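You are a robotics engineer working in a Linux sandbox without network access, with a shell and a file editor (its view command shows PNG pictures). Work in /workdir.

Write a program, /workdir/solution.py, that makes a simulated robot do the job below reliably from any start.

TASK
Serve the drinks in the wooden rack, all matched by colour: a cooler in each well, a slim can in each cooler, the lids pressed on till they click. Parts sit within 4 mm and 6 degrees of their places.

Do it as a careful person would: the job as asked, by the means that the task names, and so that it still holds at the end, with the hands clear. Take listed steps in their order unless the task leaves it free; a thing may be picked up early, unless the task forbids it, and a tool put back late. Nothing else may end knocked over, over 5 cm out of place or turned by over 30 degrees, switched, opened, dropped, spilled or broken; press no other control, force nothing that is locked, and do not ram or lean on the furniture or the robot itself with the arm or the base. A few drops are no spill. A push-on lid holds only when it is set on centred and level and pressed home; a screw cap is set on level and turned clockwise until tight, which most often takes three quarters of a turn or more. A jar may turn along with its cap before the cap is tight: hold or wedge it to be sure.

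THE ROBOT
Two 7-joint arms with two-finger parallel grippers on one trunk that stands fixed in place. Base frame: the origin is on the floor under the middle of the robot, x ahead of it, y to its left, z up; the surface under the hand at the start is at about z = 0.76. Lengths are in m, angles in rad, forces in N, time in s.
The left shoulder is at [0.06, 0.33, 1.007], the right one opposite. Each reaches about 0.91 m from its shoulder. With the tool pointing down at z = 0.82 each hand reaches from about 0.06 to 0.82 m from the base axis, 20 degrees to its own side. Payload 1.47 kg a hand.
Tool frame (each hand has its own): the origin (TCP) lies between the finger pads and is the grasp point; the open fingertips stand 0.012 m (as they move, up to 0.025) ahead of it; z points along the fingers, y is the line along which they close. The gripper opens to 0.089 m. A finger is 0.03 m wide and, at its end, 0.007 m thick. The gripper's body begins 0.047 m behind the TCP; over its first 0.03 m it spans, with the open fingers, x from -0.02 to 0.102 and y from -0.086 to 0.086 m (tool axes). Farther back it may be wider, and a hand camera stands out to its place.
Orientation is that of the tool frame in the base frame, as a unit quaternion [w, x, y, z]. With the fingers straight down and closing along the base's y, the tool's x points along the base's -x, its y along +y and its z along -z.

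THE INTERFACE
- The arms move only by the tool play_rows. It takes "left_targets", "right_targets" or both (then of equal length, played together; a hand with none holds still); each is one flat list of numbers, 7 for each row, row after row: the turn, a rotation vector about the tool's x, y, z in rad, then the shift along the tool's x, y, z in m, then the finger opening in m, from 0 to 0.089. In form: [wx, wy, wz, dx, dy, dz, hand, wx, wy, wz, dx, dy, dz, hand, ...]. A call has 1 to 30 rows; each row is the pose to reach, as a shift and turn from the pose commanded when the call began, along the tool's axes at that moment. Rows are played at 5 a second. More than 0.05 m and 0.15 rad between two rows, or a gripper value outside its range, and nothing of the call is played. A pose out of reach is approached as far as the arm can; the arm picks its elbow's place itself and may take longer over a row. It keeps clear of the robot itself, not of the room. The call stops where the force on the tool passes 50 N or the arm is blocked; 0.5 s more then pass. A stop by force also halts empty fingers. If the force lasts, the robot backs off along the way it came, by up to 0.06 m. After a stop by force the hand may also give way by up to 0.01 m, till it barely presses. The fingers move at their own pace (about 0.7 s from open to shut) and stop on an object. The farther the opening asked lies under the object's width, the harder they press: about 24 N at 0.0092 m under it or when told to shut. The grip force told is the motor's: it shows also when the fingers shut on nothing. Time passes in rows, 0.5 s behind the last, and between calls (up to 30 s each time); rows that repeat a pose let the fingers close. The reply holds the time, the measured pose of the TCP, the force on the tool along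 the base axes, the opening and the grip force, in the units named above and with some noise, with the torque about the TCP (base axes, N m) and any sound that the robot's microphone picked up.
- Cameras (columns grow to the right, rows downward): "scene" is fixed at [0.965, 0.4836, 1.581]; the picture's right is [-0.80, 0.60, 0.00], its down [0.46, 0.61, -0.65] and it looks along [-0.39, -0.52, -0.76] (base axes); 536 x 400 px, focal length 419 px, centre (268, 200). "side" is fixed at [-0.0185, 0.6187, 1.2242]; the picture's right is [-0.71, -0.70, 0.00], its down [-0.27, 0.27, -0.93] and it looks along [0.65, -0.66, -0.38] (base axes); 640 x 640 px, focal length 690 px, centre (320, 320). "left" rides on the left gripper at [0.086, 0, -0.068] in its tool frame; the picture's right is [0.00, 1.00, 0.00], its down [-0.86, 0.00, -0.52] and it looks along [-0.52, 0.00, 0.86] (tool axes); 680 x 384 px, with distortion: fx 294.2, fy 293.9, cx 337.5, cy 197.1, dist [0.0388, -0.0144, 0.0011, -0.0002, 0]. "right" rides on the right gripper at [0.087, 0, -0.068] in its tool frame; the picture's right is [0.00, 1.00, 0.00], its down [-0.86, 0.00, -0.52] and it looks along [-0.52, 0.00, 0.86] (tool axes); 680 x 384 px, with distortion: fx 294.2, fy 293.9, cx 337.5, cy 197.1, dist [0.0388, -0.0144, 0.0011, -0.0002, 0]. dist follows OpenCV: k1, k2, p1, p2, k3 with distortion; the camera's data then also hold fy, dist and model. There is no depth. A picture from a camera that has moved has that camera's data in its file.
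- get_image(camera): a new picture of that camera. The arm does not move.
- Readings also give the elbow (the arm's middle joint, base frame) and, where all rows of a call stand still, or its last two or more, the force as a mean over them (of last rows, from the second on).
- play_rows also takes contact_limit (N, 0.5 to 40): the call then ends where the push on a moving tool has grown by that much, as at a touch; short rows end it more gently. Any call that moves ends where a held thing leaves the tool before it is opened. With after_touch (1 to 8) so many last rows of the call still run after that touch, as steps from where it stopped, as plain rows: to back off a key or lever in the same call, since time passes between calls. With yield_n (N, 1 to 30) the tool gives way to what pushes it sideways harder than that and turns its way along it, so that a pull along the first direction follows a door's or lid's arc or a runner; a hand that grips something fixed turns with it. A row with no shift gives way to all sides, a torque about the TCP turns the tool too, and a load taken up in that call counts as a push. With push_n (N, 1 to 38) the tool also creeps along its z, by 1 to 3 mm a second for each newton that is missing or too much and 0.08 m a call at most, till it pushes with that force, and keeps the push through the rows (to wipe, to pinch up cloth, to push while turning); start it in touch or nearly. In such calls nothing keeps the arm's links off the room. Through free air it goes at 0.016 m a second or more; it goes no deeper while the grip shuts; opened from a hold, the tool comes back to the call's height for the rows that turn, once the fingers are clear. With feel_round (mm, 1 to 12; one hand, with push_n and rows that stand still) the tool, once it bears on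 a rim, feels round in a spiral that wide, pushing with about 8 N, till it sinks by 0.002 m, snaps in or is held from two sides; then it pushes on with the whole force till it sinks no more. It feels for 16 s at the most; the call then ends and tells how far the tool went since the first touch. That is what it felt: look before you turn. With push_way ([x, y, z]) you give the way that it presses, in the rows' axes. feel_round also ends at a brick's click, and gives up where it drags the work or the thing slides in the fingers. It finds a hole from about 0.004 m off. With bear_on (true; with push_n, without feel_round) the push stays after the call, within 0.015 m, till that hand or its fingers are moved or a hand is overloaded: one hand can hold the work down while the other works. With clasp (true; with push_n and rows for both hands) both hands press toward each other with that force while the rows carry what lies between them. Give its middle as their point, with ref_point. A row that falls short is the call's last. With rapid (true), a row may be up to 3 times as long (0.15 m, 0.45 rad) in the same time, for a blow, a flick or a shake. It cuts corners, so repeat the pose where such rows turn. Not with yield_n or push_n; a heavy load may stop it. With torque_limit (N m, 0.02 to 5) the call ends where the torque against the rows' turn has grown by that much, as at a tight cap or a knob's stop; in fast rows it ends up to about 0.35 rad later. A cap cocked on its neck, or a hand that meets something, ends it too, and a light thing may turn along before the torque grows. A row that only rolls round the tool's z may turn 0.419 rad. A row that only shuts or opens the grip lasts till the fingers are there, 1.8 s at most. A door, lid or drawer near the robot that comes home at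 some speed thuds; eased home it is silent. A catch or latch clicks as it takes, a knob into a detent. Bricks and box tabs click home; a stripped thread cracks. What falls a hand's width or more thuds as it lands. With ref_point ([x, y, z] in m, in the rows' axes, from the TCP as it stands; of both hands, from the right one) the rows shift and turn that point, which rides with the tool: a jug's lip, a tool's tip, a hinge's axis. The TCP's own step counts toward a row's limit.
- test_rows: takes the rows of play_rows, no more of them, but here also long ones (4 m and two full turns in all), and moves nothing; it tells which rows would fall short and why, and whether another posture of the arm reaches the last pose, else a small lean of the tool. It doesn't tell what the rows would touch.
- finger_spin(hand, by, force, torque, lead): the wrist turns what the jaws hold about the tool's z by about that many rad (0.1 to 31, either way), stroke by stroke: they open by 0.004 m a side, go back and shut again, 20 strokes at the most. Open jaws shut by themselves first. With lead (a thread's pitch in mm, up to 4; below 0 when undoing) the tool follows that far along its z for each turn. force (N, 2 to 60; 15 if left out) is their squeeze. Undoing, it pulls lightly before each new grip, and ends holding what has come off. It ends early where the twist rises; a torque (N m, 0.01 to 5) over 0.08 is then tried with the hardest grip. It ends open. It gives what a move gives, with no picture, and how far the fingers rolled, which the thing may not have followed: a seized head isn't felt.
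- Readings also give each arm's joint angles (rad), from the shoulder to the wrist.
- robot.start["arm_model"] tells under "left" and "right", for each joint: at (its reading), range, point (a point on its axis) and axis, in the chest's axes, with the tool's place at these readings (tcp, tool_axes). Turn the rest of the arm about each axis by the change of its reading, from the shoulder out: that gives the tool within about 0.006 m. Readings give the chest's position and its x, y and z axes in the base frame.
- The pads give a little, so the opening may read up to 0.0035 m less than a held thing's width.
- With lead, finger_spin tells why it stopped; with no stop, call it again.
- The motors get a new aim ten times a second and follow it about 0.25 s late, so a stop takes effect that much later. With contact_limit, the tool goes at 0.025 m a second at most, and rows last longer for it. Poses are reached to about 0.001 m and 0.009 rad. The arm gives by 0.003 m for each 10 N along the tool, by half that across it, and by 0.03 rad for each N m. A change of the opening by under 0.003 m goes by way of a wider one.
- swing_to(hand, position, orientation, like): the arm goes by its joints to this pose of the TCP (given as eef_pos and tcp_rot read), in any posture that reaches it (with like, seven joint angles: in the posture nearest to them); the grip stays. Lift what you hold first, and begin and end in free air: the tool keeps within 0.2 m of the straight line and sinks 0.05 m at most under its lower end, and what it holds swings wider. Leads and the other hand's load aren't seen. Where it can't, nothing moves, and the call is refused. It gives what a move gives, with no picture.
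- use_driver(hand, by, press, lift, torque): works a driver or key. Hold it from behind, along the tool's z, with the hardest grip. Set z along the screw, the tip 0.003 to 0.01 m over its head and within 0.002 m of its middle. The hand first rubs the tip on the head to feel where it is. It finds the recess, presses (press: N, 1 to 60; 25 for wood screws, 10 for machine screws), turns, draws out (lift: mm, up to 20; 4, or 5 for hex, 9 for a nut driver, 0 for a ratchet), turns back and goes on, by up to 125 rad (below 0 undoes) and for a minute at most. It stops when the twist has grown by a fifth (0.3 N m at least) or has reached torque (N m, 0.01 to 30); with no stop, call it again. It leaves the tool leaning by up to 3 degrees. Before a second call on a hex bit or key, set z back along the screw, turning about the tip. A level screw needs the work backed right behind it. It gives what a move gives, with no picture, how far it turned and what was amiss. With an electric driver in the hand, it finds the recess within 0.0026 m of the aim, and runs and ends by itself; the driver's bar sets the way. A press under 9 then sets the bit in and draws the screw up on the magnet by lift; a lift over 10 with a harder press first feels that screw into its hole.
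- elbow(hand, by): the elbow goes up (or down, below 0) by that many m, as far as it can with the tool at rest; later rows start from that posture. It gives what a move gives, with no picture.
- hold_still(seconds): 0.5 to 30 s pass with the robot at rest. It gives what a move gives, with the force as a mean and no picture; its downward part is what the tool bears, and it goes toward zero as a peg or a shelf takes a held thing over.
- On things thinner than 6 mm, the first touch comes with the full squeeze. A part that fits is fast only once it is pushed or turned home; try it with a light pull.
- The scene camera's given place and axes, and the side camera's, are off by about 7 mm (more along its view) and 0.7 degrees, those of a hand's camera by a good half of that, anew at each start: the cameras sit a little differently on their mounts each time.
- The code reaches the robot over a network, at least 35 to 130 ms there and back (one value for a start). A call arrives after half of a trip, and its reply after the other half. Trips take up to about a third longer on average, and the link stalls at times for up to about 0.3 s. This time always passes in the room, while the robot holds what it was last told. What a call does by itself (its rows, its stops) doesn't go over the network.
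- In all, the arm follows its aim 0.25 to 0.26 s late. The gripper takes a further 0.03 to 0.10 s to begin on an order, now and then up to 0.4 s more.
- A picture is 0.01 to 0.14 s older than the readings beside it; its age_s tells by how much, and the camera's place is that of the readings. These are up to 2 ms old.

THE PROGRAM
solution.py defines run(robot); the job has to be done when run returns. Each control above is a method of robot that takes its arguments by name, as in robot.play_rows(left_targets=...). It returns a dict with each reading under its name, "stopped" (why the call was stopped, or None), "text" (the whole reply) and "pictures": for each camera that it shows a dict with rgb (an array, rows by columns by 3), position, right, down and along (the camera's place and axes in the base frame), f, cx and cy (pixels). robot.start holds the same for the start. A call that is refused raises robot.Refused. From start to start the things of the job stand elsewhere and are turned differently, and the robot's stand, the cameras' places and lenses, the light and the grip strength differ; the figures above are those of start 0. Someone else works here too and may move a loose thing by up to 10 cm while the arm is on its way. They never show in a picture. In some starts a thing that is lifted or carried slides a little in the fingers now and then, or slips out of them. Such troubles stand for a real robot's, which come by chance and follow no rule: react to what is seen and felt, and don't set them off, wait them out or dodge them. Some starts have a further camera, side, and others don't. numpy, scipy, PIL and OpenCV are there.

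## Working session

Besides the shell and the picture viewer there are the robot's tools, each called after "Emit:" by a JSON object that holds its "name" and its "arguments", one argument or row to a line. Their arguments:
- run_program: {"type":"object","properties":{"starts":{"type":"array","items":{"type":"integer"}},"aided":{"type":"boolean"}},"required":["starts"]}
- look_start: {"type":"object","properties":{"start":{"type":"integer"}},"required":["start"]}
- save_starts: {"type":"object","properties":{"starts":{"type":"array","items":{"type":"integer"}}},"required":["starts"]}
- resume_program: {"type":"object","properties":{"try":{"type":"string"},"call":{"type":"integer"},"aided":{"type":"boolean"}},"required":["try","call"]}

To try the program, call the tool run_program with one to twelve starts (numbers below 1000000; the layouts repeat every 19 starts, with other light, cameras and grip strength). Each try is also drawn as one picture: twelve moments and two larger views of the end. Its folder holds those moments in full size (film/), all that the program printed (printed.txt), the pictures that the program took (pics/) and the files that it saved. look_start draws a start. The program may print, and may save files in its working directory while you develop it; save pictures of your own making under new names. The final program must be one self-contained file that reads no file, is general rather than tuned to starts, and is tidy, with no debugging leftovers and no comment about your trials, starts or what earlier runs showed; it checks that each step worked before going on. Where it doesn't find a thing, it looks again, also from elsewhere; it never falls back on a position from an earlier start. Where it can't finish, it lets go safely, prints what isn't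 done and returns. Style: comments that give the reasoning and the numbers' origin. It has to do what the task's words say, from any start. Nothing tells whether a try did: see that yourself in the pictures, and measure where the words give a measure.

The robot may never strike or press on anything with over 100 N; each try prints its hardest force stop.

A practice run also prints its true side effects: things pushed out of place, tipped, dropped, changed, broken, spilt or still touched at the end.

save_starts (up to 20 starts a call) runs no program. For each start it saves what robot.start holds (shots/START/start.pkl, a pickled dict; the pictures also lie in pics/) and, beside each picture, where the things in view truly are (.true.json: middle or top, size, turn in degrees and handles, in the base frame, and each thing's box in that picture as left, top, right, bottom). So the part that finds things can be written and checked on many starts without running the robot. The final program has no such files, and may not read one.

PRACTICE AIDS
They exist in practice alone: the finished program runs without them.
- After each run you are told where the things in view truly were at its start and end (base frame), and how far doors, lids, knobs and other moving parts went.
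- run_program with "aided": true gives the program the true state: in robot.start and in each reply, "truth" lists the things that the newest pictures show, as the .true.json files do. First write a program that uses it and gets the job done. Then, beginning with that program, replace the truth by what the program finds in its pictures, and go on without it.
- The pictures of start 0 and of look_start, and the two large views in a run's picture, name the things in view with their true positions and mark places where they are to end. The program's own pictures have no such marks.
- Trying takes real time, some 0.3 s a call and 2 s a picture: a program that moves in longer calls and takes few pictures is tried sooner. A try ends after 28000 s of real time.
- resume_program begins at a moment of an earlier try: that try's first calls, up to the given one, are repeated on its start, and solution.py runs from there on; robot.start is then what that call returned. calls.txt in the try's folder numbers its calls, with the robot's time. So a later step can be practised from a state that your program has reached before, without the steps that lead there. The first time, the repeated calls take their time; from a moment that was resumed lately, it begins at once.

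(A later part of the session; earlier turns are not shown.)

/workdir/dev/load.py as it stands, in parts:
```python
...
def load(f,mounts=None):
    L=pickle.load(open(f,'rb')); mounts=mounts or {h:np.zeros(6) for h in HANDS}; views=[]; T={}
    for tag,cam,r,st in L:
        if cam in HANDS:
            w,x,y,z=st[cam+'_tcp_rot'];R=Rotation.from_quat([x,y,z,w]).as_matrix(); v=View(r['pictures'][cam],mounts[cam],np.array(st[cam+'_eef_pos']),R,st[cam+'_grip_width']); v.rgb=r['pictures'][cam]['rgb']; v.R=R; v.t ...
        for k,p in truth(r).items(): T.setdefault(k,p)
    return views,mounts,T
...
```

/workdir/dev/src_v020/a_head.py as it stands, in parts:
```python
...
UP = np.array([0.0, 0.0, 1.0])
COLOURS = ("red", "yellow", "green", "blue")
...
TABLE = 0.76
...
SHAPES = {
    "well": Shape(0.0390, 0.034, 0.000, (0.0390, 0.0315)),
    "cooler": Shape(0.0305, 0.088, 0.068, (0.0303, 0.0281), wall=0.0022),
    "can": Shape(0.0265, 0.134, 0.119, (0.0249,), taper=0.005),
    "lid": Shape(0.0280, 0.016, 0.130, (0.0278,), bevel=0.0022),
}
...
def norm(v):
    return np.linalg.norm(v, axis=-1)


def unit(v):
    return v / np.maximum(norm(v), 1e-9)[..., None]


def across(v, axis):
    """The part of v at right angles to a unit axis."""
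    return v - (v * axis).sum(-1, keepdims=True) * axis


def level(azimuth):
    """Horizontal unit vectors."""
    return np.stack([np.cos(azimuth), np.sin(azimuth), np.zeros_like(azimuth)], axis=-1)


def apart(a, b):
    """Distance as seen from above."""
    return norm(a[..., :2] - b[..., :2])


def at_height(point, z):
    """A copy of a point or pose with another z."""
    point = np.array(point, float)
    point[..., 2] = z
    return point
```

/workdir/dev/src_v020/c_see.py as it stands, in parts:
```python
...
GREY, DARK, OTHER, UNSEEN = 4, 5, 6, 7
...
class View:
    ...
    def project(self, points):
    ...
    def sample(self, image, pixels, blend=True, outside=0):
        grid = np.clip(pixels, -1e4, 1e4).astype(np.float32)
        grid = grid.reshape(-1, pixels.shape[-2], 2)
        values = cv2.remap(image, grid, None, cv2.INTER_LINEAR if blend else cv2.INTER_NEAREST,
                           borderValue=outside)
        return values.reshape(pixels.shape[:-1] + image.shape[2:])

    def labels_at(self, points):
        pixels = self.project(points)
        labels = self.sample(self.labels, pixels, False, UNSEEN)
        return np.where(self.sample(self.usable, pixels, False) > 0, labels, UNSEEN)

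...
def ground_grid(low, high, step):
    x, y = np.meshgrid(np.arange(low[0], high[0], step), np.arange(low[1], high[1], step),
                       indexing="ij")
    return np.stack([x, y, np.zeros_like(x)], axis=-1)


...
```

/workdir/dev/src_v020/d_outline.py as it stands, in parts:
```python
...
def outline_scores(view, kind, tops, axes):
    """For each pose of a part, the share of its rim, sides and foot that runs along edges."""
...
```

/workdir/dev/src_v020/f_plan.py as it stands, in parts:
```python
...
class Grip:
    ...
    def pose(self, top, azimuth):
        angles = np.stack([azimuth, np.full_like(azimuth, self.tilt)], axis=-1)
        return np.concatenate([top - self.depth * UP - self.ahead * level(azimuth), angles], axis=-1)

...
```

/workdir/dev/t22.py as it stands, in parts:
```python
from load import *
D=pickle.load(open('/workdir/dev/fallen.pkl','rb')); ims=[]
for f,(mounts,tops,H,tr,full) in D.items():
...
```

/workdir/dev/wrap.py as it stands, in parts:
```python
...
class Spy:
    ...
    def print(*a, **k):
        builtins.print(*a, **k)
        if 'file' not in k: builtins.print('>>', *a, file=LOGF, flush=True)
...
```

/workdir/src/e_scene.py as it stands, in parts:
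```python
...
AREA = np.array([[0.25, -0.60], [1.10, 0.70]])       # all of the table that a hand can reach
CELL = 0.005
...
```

View /workdir/dev/a.png

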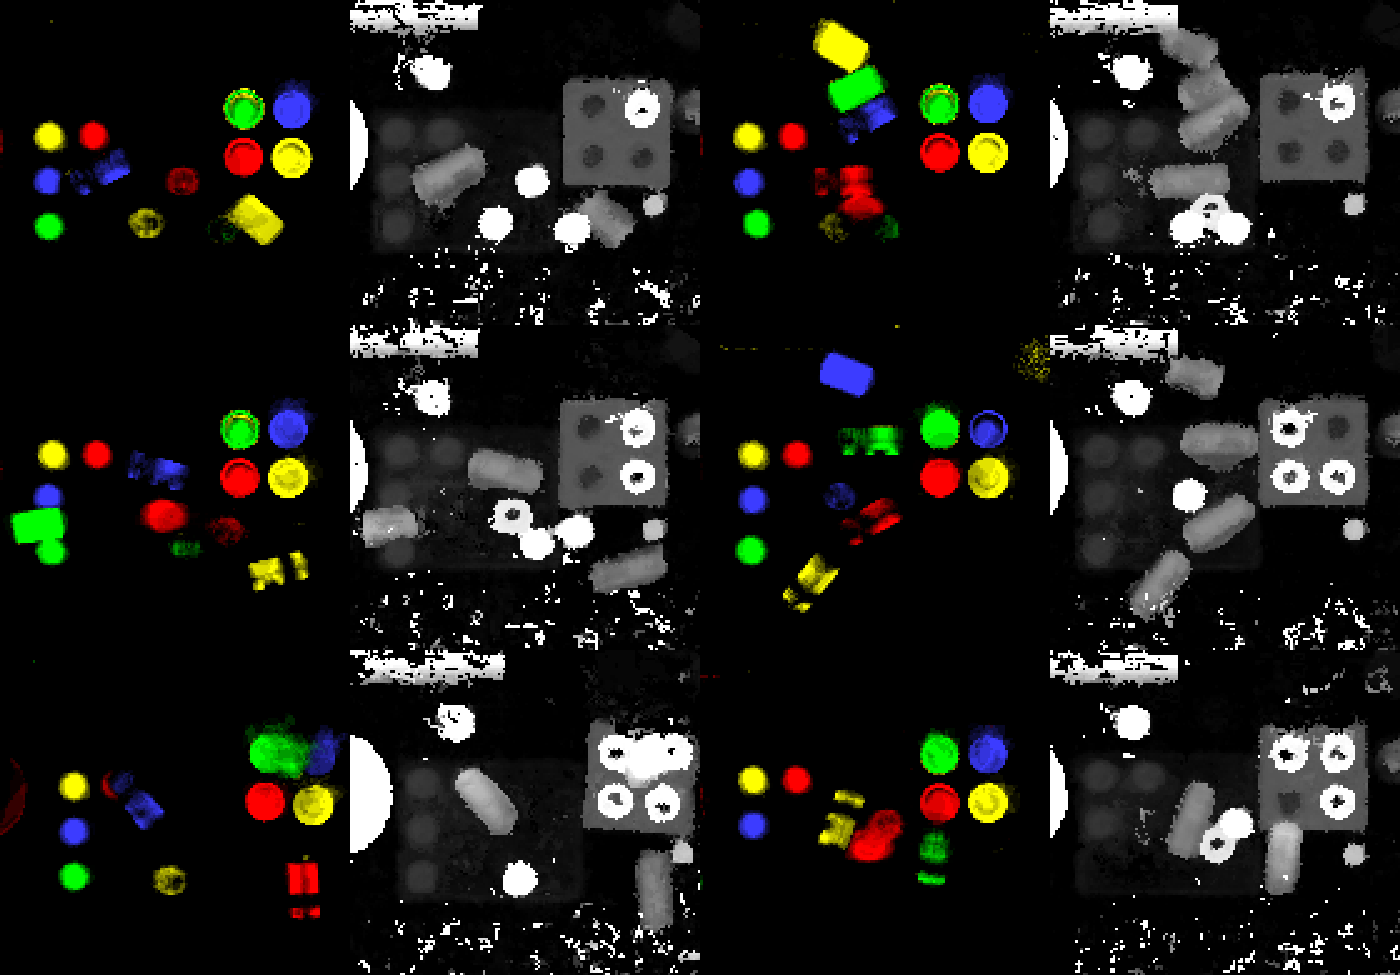

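```bash
cd /workdir; cat > dev/t23.py <<'E'
from load import *
D=pickle.load(open('/workdir/dev/fallen.pkl','rb'))
PAINT={'cooler':((0,0.088),),'can':((0.018,0.038),(0.062,0.127))}
def direction(heading, lean):
    return np.sin(lean)[...,None]*level(heading)+np.cos(lean)[...,None]*UP
def rough(views,tops,key):
    shape=SHAPES[key[0]]
    grid = at_height(ground_grid(*AREA, CELL), TABLE + 0.003 + shape.radius)
    labels = np.array([view.labels_at(grid) for view in views])
    share = (labels == COLOURS.index(key[1])).sum(axis=0) / np.maximum((labels != UNSEEN).sum(axis=0), 4)
    for (other, _), top in tops.items():
        share[apart(grid, top) < SHAPES[other].radius + 0.004] = 0
    patch = ground_grid((-0.08,-0.08),(0.081,0.081),CELL); best=[]
    for heading in np.radians(np.arange(0,360,5)):
        drop = shape.height/2 - patch@level(heading); side = norm(across(patch, level(heading)))
        painted = (side<shape.radius)&np.any([(a<drop)&(drop<b) for a,b in PAINT[key[0]]],axis=0)
        rest = (side<shape.radius+0.01)&(np.abs(drop-shape.height/2)<shape.height/2+0.01)&~painted
        s=cv2.filter2D(share,-1,painted/painted.sum()-rest/rest.sum())
        best.append((s.max(),*grid.reshape(-1,3)[s.argmax()],heading,np.pi/2))
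    b=np.array(best); i=b[:,0].argmax()
    return b[i,0],b[i,1:],b[(i+36)%72,0]
def refine(views,kind,pose):
    rng=np.random.default_rng(0); spread=np.array([0.004,0.004,0.005,0.06,0.12]); L=SHAPES[kind].height
    views=sorted(views,key=lambda v:-np.mean(v.labels_at(pose[:3]+0.05*level(np.linspace(0,6,12))[None])!=UNSEEN)+apart(v.position,pose))[:10]
    for _ in range(8):
        poses=rng.normal(pose,spread,(400,5)); axes=direction(poses[:,3],poses[:,4])
        sc=np.mean([outline_scores(v,kind,poses[:,:3]+L/2*axes,axes) for v in views],axis=0)
        b=poses[np.argsort(-sc)[:30]]; pose,spread=b.mean(0),1.2*b.std(0)
    return sc.max(),pose
ims=[]
for f,(mounts,tops,H,tr,full) in D.items():
    views,_,T=load(f,mounts); print(f[14:26])
    tops={k:p for k,p in tops.items() if k not in full or full[k]['tilt']<5}
    for key in itertools.product(('cooler','can'),COLOURS):
        if key in tops: continue
        t=time.time(); s,p,s2=rough(views,tops,key); o,q=refine(views,key[0],p); c=np.array(full[key]['centre']) if key in full else np.zeros(3)
        out=''
        if key[0]=='cooler' and s>0.3:
            ax=direction(q[3],q[4]); row=[]
            for sign in (1,-1):
                end=q[:3]+sign*0.044*ax; side=unit(np.cross(ax,UP)); up=np.cross(side,ax); a=np.linspace(0,2*np.pi,16,endpoint=False)[:,None]
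                pts=end+np.vstack([r*(np.cos(a)*side+np.sin(a)*up) for r in (0.008,0.016,0.024)]); st=[]
                for v in sorted(views,key=lambda v:-unit(v.position-end)@ax*sign):
                    cs=unit(v.position-end)@ax*sign
                    if cs>0.2 and np.mean(v.labels_at(pts[None])==UNSEEN)==0:
                        x=v.sample(v.soft,v.project(pts[None]))[0].max(-1); st.append('%.2f:%.0f/%.2f'%(cs,x.mean(),x.std()/x.mean()))
                        if len(st)<=3:
                            cc=v.project(end).astype(int); im=cv2.copyMakeBorder(v.rgb,40,40,40,40,0)[cc[1]:cc[1]+80,cc[0]:cc[0]+80]; row.append(cv2.resize(((im/255)**0.6*255).astype(np.uint8),None,fx=2.5,fy=2.5))
                while len(row)%3 or len(row)<(3 if sign>0 else 6): row.append(np.zeros((200,200,3),np.uint8))
                out+=f'\n       end {sign} '+' '.join(st)
            ims.append(np.hstack(row))
        print('  ',key,'rough %.2f (flip %.2f)'%(s,s2),(p[:3]-c)*1000,'fine %.2f'%o,(q[:3]-c)*1000,np.degrees(q[3:]),'true yaw,tilt',full.get(key,{}).get('yaw'),full.get(key,{}).get('tilt'),'%.0fs'%(time.time()-t),out)
cv2.imwrite('/workdir/dev/a.png',np.vstack(ims)[...,::-1])
E
python3 dev/t23.py
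```

```text
023_start304
   ('cooler', 'red') rough 0.22 (flip 0.22) [-162.  1617.   763.5] fine 0.12 [-158.44 1616.51  767.3 ] [90.07 80.45] true yaw,tilt 2.0 90 4s 
   ('cooler', 'yellow') rough 0.52 (flip 0.52) [0.  0.  4.5] fine 0.50 [-1.19 -0.12 -0.21] [47.5  89.15] true yaw,tilt -42.0 90 4s 
       end 1 0.66:87/0.45 0.62:108/0.41 0.48:70/0.18 0.43:72/0.20 0.23:67/0.20
       end -1 0.44:176/0.26 0.23:217/0.16
   ('cooler', 'green') rough 0.15 (flip 0.15) [ 413.  -335.   763.5] fine 0.16 [ 409.61 -336.4   772.46] [ 90.03 100.39] true yaw,tilt -8.0 90 4s 
   ('can', 'green') rough 0.18 (flip 0.16) [-10.  -21.  -37.5] fine 0.14 [-10.02 -22.05 -31.87] [249.41 105.8 ] true yaw,tilt -141.0 0 4s 
   ('can', 'blue') rough 0.43 (flip 0.39) [-4.   1.  -2.5] fine 0.51 [-0.94  2.09 -2.07] [116.92  88.03] true yaw,tilt 27.0 90 4s 
024_start303
   ('cooler', 'yellow') rough 0.51 (flip 0.51) [-15.  -16.    4.5] fine 0.28 [ -0.87 -18.91  21.22] [142.71 108.22] true yaw,tilt -31.0 90 3s 
       end 1 0.49:168/0.30 0.23:152/0.25 0.20:144/0.26
       end -1 
   ('cooler', 'green') rough 0.60 (flip 0.60) [  4.  -13.    4.5] fine 0.54 [ 0.25 -1.03 -2.26] [115.76  92.26] true yaw,tilt 26.0 90 3s 
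       end 1 0.63:59/0.11 0.59:60/0.10 0.42:62/0.09 0.39:62/0.11
       end -1 0.52:45/0.36 0.28:55/0.28
   ('can', 'red') rough 0.49 (flip 0.45) [ 29.  -28.   -2.5] fine 0.18 [ 34.25 -16.03  -6.42] [  6.82 101.68] true yaw,tilt -178.0 90 3s 
   ('can', 'blue') rough 0.48 (flip 0.44) [ 1.  -2.  -4.5] fine 0.57 [-0.92  1.66  1.31] [120.03  93.85] true yaw,tilt -153.0 93 3s 
025_start305
   ('cooler', 'green') rough 0.63 (flip 0.63) [-2.   9.  -4.5] fine 0.54 [ 0.12  0.25 -1.11] [98.13 86.59] true yaw,tilt 12.0 87 3s 
       end 1 0.21:65/0.17
       end -1 0.68:52/0.11 0.60:54/0.09 0.34:26/0.16 0.33:25/0.19 0.25:67/0.10
   ('can', 'yellow') rough 0.57 (flip 0.49) [ 3.  -7.   2.5] fine 0.43 [-0.44 -2.42 -1.52] [284.24  93.52] true yaw,tilt -165.0 90 3s 
   ('can', 'blue') rough 0.40 (flip 0.37) [ 4.   5.  -2.5] fine 0.50 [-0.47  0.63  0.75] [74.05 90.  ] true yaw,tilt -16.0 90 3s 
026_start302
   ('cooler', 'blue') rough 0.54 (flip 0.54) [1.  5.  3.5] fine 0.53 [ 0.52  0.55 -0.68] [69.9  88.09] true yaw,tilt 159.0 90 3s 
       end 1 0.31:64/0.43 0.22:69/0.29
       end -1 0.64:110/0.04 0.42:147/0.07 0.34:141/0.07
   ('can', 'red') rough 0.40 (flip 0.40) [ 41.  -16.   -2.5] fine 0.22 [ 59.21 -23.96   5.77] [15.62 68.57] true yaw,tilt -151.0 90 3s 
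   ('can', 'yellow') rough 0.49 (flip 0.48) [33.   9.  -1.5] fine 0.08 [ 36.25  18.21 -12.34] [53.18 91.86] true yaw,tilt -133.0 96 3s 
   ('can', 'green') rough 0.47 (flip 0.42) [-1.   2.  -2.5] fine 0.52 [-0.24  1.76  1.37] [89.38 92.17] true yaw,tilt 180.0 90 3s 
027_start301
   ('cooler', 'blue') rough 0.44 (flip 0.44) [-112.   346.   -29.5] fine 0.41 [-100.9   358.38  -28.32] [39.27 80.81] true yaw,tilt -151.0 13 3s 
       end 1 0.38:200/0.26 0.31:210/0.14 0.28:224/0.17
       end -1 0.47:114/0.52 0.36:136/0.43 0.36:143/0.41
   ('can', 'red') rough 0.66 (flip 0.57) [-1.   1.   2.5] fine 0.46 [-3.35 -0.48 -2.05] [184.79  91.82] true yaw,tilt -86.0 90 3s 
   ('can', 'green') rough 0.30 (flip 0.26) [-23.   -3.  -73.5] fine 0.25 [-65.4    8.98 -78.54] [174.66  97.37] true yaw,tilt 64.0 28 3s 
   ('can', 'blue') rough 0.39 (flip 0.39) [ -2.  -40.  -12.5] fine 0.10 [ -3.67 -51.9  -14.25] [309.06  82.78] true yaw,tilt -57.0 79 3s 
028_start300
   ('can', 'yellow') rough 0.47 (flip 0.39) [ 7.   1.  -2.5] fine 0.41 [0.94 0.29 0.03] [339.43  93.43] true yaw,tilt -110.0 90 3s 
   ('can', 'green') rough 0.41 (flip 0.29) [-11.    4.  -14.5] fine 0.40 [-1.62 -0.28 -2.06] [174.43 109.04] true yaw,tilt 111.0 108 3s 
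   ('can', 'blue') rough 0.16 (flip 0.16) [ 704.  -394.   744.5] fine 0.17 [ 713.89 -383.58  745.42] [47.36 88.13] true yaw,tilt -12.0 110 3s 
```

View /workdir/dev/a.png

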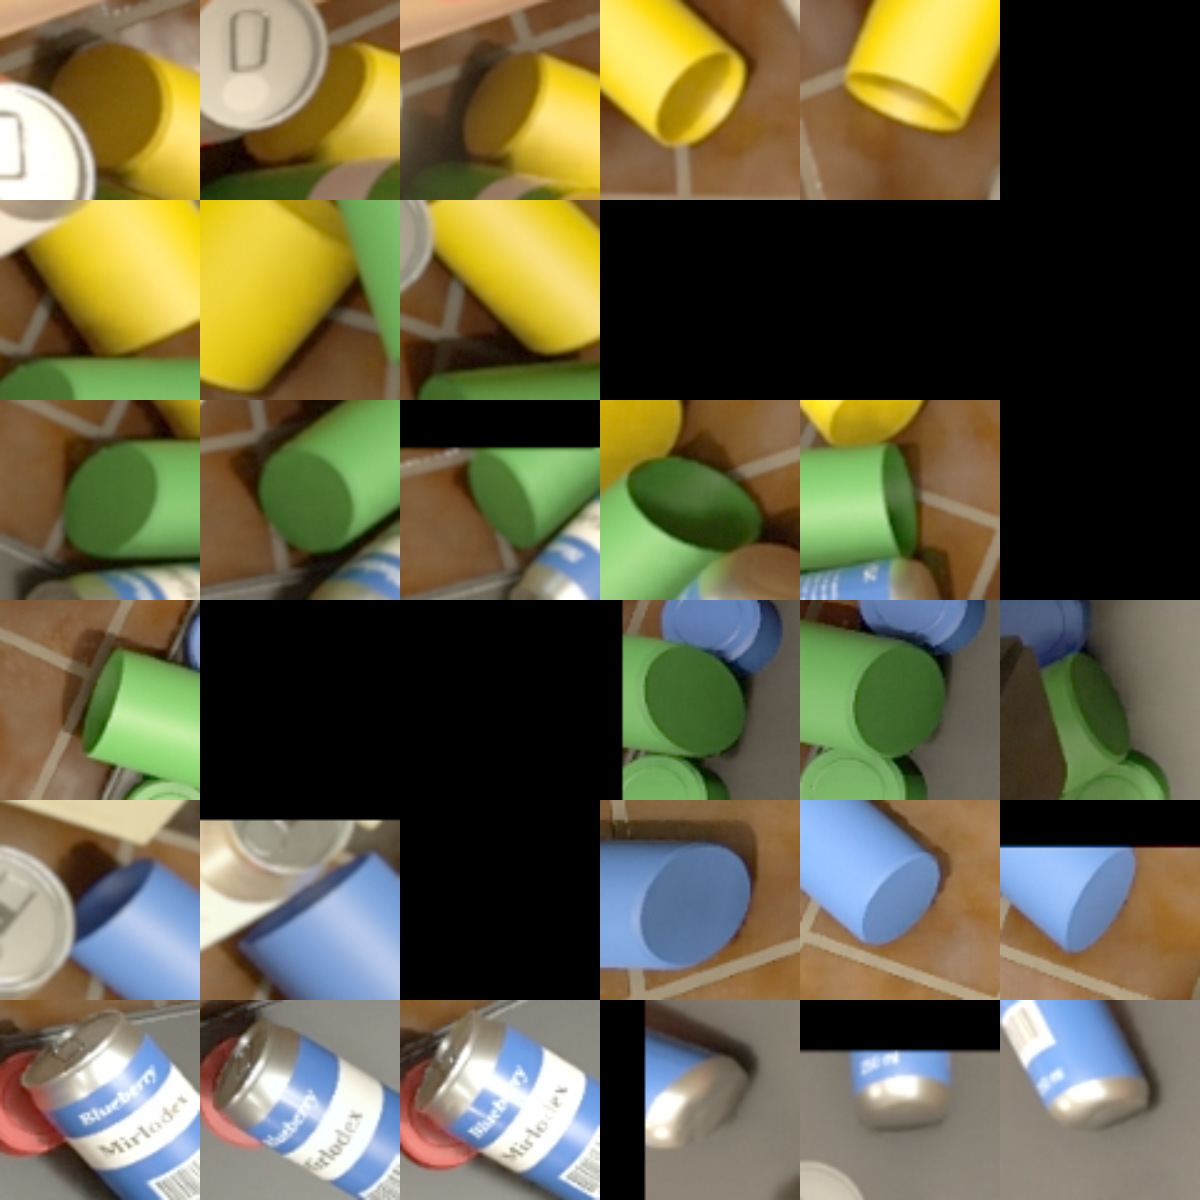

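```bash
cd /workdir; cat > dev/t23.py <<'E'
from load import *
D=pickle.load(open('/workdir/dev/fallen.pkl','rb'))
def leaning(heading, lean):
    return np.sin(lean)[..., None] * level(heading) + np.cos(lean)[..., None] * UP

def lying_guesses(views, heights, tops, kind, colour):
    """Rough poses (x, y, z, heading, lean) of the middle of a part on its side, the best first."""
    shape = SHAPES[kind]
    grid = at_height(ground_grid(*AREA, CELL), TABLE + 0.003 + shape.radius)
    labels = np.array([view.labels_at(grid) for view in views])
    paint = (labels == COLOURS.index(colour)).sum(axis=0) / np.maximum((labels != UNSEEN).sum(axis=0), 4)
    free = np.all([apart(grid, top) > SHAPES[key[0]].radius + 0.004 for key, top in tops.items()], axis=0)
    paint, bulk = paint * free, 1.0 * (free & (np.abs(heights - grid[..., 2] - 0.025) < 0.025))
    patch, guesses = ground_grid((-0.09, -0.09), (0.091, 0.091), CELL), []
    for heading in np.radians(np.arange(0, 180, 6)):
        outside = np.maximum(np.abs(patch @ level(heading)) - shape.height / 2,
                             norm(across(patch, level(heading))) - shape.radius)
        body, margin = outside < 0, (outside > 0) & (outside < 0.015)
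        scores = cv2.filter2D(paint, -1, body / body.sum()) * cv2.filter2D(paint + bulk, -1, body / body.sum() - margin / margin.sum())
        guesses.append((scores.max(), *grid.reshape(-1, 3)[scores.argmax()], heading, np.pi / 2))
    guesses = np.array(guesses)
    peaks = guesses[guesses[:, 0] == ndimage.maximum_filter1d(guesses[:, 0], 5, mode="wrap")]
    return peaks[np.argsort(-peaks[:, 0])]

def fit_lying(views, kind, pose):
    rng=np.random.default_rng(0); spread=np.array([0.005,0.005,0.005,0.08,0.12]); L=SHAPES[kind].height
    views=sorted(views,key=lambda v:apart(v.position,pose)+(v.labels_at(pose[None,None,:3])[0,0]==UNSEEN))[:10]
    for _ in range(10):
        poses=rng.normal(pose,spread,(500,5)); axes=leaning(poses[:,3],poses[:,4])
        sc=np.mean([outline_scores(v,kind,poses[:,:3]+L/2*axes,axes) for v in views],axis=0)
        b=poses[np.argsort(-sc)[:30]]; pose,spread=b.mean(0),1.2*b.std(0)
    return sc.max(),pose

def topness(views, kind, colour, middle, axis):
    shape=SHAPES[kind]; top=middle+shape.height/2*axis; side=unit(np.cross(axis,UP)); up=np.cross(side,axis)
    if kind=='can':
        out=[]
        for v in views:
            front=unit(across(v.position-middle,axis)); a=np.linspace(-0.7,0.7,9)[:,None]
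            ring=shape.radius*(np.cos(a)*front+np.sin(a)*np.cross(axis,front))
            out.append(v.labels_at(top+ring-np.arange(0,0.135,0.004)[:,None,None]*axis))
        out=np.array(out); return ' '.join('%d'%x for x in 9.9*(out==COLOURS.index(colour)).sum((0,2))/np.maximum((out!=UNSEEN).sum((0,2)),1))
    st=[]
    for v in views:
        pts=top+np.linspace(-0.014,0.014,9)[None,:,None]*side+np.array([0.015,-0.018])[:,None,None]*up
        if unit(v.position-top)@axis>0.2 and np.mean(v.labels_at(pts)==COLOURS.index(colour))>0.8:
            hi,lo=np.median(v.sample(v.soft,v.project(pts)).max(-1),axis=1); st.append(round(float(np.log(lo/hi)),2))
    return st
for f,(mounts,tops,H,tr,full) in D.items():
    views,_,T=load(f,mounts); print(f[14:26])
    tops={k:p for k,p in tops.items() if k not in full or full[k]['tilt']<5}
    for key in itertools.product(('cooler','can'),COLOURS):
        if key in tops: continue
        t=time.time(); c=np.array(full[key]['centre']) if key in full else np.zeros(3); print('  ',key,full.get(key,{}).get('yaw'),full.get(key,{}).get('tilt'))
        for g in lying_guesses(views,H,tops,*key)[:3]:
            if g[0]<0.06: continue
            o,q=fit_lying(views,key[0],g[1:]); ax=leaning(q[3],q[4])
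            print('      %.2f'%g[0],np.rint((g[1:4]-c)*1000),'%.0f'%np.degrees(g[4]),'fine %.2f'%o,np.rint((q[:3]-c)*1000),np.rint(np.degrees(q[3:])),*([topness(views,*key,q[:3],s*ax) for s in ((1,-1) if key[0]=='cooler' else (1,))] if o>0.33 else []))
E
python3 dev/t23.py
```

```text
023_start304
   ('cooler', 'red') 2.0 90
      0.10 [-147. 1622.  764.] 138 fine 0.22 [-158. 1637.  754.] [183. 104.]
      0.09 [-157. 1617.  764.] 90 fine 0.11 [-162. 1615.  765.] [84. 89.]
   ('cooler', 'yellow') -42.0 90
      1.12 [-5. -5.  4.] 48 fine 0.52 [-1. -0. -0.] [48. 89.] [-0.51] [0.69, 0.37]
      0.67 [-15. -10.   4.] 144 fine 0.29 [  4. -21.  23.] [138.  83.]
   ('cooler', 'green') -8.0 90
   ('can', 'green') -141.0 0
   ('can', 'blue') 27.0 90
      0.44 [ 1. -4. -3.] 114 fine 0.51 [-1.  2. -2.] [117.  88.] 1 0 0 0 0 9 9 5 9 8 0 0 0 0 0 0 7 9 9 6 5 5 5 5 5 6 8 9 9 9 9 5 1 0
      0.13 [  1. -44.  -3.] 36 fine 0.29 [-19. -44. -21.] [25. 80.]
024_start303
   ('cooler', 'yellow') -31.0 90
      1.16 [-5. -6.  4.] 60 fine 0.33 [-0. -1. -1.] [60. 91.] [] [-0.33, -0.26, -0.32]
      0.87 [0. 4. 4.] 108 fine 0.28 [-3. -1.  8.] [96. 41.]
      0.77 [10. 19.  4.] 12 fine 0.12 [ 9. 21.  6.] [-4. 67.]
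   ('cooler', 'green') 26.0 90
      1.07 [-1.  2.  4.] 114 fine 0.54 [ 0. -1. -2.] [116.  92.] [-0.26, -0.23, -0.28, -0.24] [0.32]
   ('can', 'red') -178.0 90
      0.61 [-1. -3. -3.] 90 fine 0.42 [-0.  1. -1.] [92. 89.] 0 0 0 0 3 9 9 9 9 9 0 0 0 0 0 0 8 9 9 9 9 9 9 9 9 9 9 9 9 9 9 7 0 0
   ('can', 'blue') -153.0 93
      0.49 [ 1. -2. -5.] 120 fine 0.53 [-1.  1.  0.] [120.  93.] 0 0 0 0 1 9 9 8 9 9 0 0 0 0 0 0 8 9 9 9 9 9 9 9 9 9 9 9 9 9 9 8 0 0
      0.21 [ 46. -17.  -5.] 30 fine 0.19 [ 53. -16. -10.] [28. 81.]
025_start305
   ('cooler', 'green') 12.0 87
      1.17 [-2.  4. -5.] 96 fine 0.49 [ 0.  0. -1.] [98. 86.] [-0.02, 0.03] [-0.48, -0.45, -0.25, -0.24, -0.27]
      0.81 [-7. 24. -5.] 162 fine 0.06 [-17.  27.   1.] [156. 113.]
      0.81 [-7. 19. -5.] 0 fine 0.19 [-23.  19.  -6.] [ 1. 86.]
   ('can', 'yellow') -165.0 90
      0.68 [-2. -2.  2.] 102 fine 0.47 [ 0. -4.  2.] [104.  84.] 2 6 8 9 9 8 8 8 8 7 7 8 8 8 9 9 9 0 0 0 0 0 0 9 9 9 9 9 7 1 0 0 0 0
   ('can', 'blue') -16.0 90
      0.51 [-1. -5. -3.] 72 fine 0.42 [ 0.  3. -1.] [74. 93.] 0 0 0 0 0 4 9 9 7 9 7 0 0 0 0 0 0 9 9 9 7 6 6 6 6 6 6 9 9 9 9 9 6 0
026_start302
   ('cooler', 'blue') 159.0 90
      1.27 [1. 0. 3.] 66 fine 0.47 [ 1.  1. -1.] [70. 88.] [-0.24, 0.16] [0.02, -0.16, -0.17]
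      0.87 [ -4. -10.   3.] 0 fine 0.26 [ -3. -17. -23.] [-1. 66.]
      0.83 [ -9. -15.   3.] 162 fine 0.29 [ 12. -21.  -6.] [156. 113.]
   ('can', 'red') -151.0 90
      0.43 [ 1. -1. -3.] 120 fine 0.46 [-1.  1. -2.] [119.  89.] 0 0 0 0 2 8 7 5 7 7 0 0 0 0 0 0 7 8 7 6 6 5 5 5 6 7 8 8 7 6 7 5 0 0
   ('can', 'yellow') -133.0 96
      0.56 [-2.  4. -2.] 138 fine 0.44 [-2.  1.  1.] [140.  98.] 0 0 0 0 3 8 8 7 6 7 1 0 0 0 0 0 5 8 8 8 8 7 7 8 8 8 8 8 8 8 8 7 2 0
   ('can', 'green') 180.0 90
      0.62 [-1.  2. -3.] 90 fine 0.49 [-1.  2.  2.] [89. 92.] 0 0 0 0 3 9 9 9 9 9 2 0 0 0 0 0 6 9 9 9 9 9 9 9 9 9 9 9 9 9 9 7 3 0
      0.14 [-21. -28.  -3.] 6 fine 0.27 [-39. -40. -21.] [ 1. 77.]
027_start301
   ('cooler', 'blue') -151.0 13
      0.57 [-107.  351.  -29.] 36 fine 0.39 [-100.  358.  -29.] [39. 80.] [0.01] []
      0.43 [-112.  351.  -29.] 108 fine 0.28 [-104.  339.   -6.] [126. 106.]
   ('can', 'red') -86.0 90
      0.65 [4. 1. 2.] 6 fine 0.48 [-8. -1. -2.] [ 5. 87.] 2 9 9 9 9 9 9 9 9 9 9 9 9 9 9 9 2 0 0 0 0 0 3 9 7 7 8 7 0 0 0 0 0 0
      0.30 [ 44. -14.   2.] 126 fine 0.22 [ 45. -32.  20.] [95. 91.]
   ('can', 'green') 64.0 28
      0.13 [  2.   2. -74.] 174 fine 0.19 [ 24.   6. -70.] [171.  96.]
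      0.12 [ 62.  52. -74.] 96 fine 0.17 [ 55.  32. -67.] [119. 104.]
      0.10 [-23. -43. -74.] 60 fine 0.17 [-18. -24. -63.] [62. 74.]
   ('can', 'blue') -57.0 79
      0.48 [  3.   0. -13.] 36 fine 0.53 [1. 1. 0.] [40. 78.] 0 0 0 0 4 9 9 7 9 9 0 0 0 0 0 0 9 9 9 7 4 4 4 4 4 5 9 9 9 9 9 7 0 0
028_start300
   ('can', 'yellow') -110.0 90
      0.51 [ 2.  1. -3.] 162 fine 0.38 [-0.  1. -4.] [160.  90.] 0 0 1 6 8 8 8 7 7 6 6 6 6 6 6 7 7 7 7 0 0 0 0 0 0 8 8 8 8 8 6 0 0 0
   ('can', 'green') 111.0 108
      0.42 [ -6.  -1. -15.] 174 fine 0.45 [-4.  0. -4.] [175. 111.] 0 0 0 0 0 4 9 9 8 8 8 0 0 0 0 0 0 9 9 9 8 6 6 6 6 6 6 9 8 9 9 9 7 0
      0.13 [ 14.   4. -15.] 84 fine 0.20 [  0. -11. -17.] [90. 85.]
   ('can', 'blue') -12.0 110
      0.11 [584. -59. 744.] 84 fine 0.25 [573. -59. 730.] [99. 76.]
      0.07 [ 559. -104.  744.] 12 fine 0.22 [554. -93. 735.] [-9. 95.]
```

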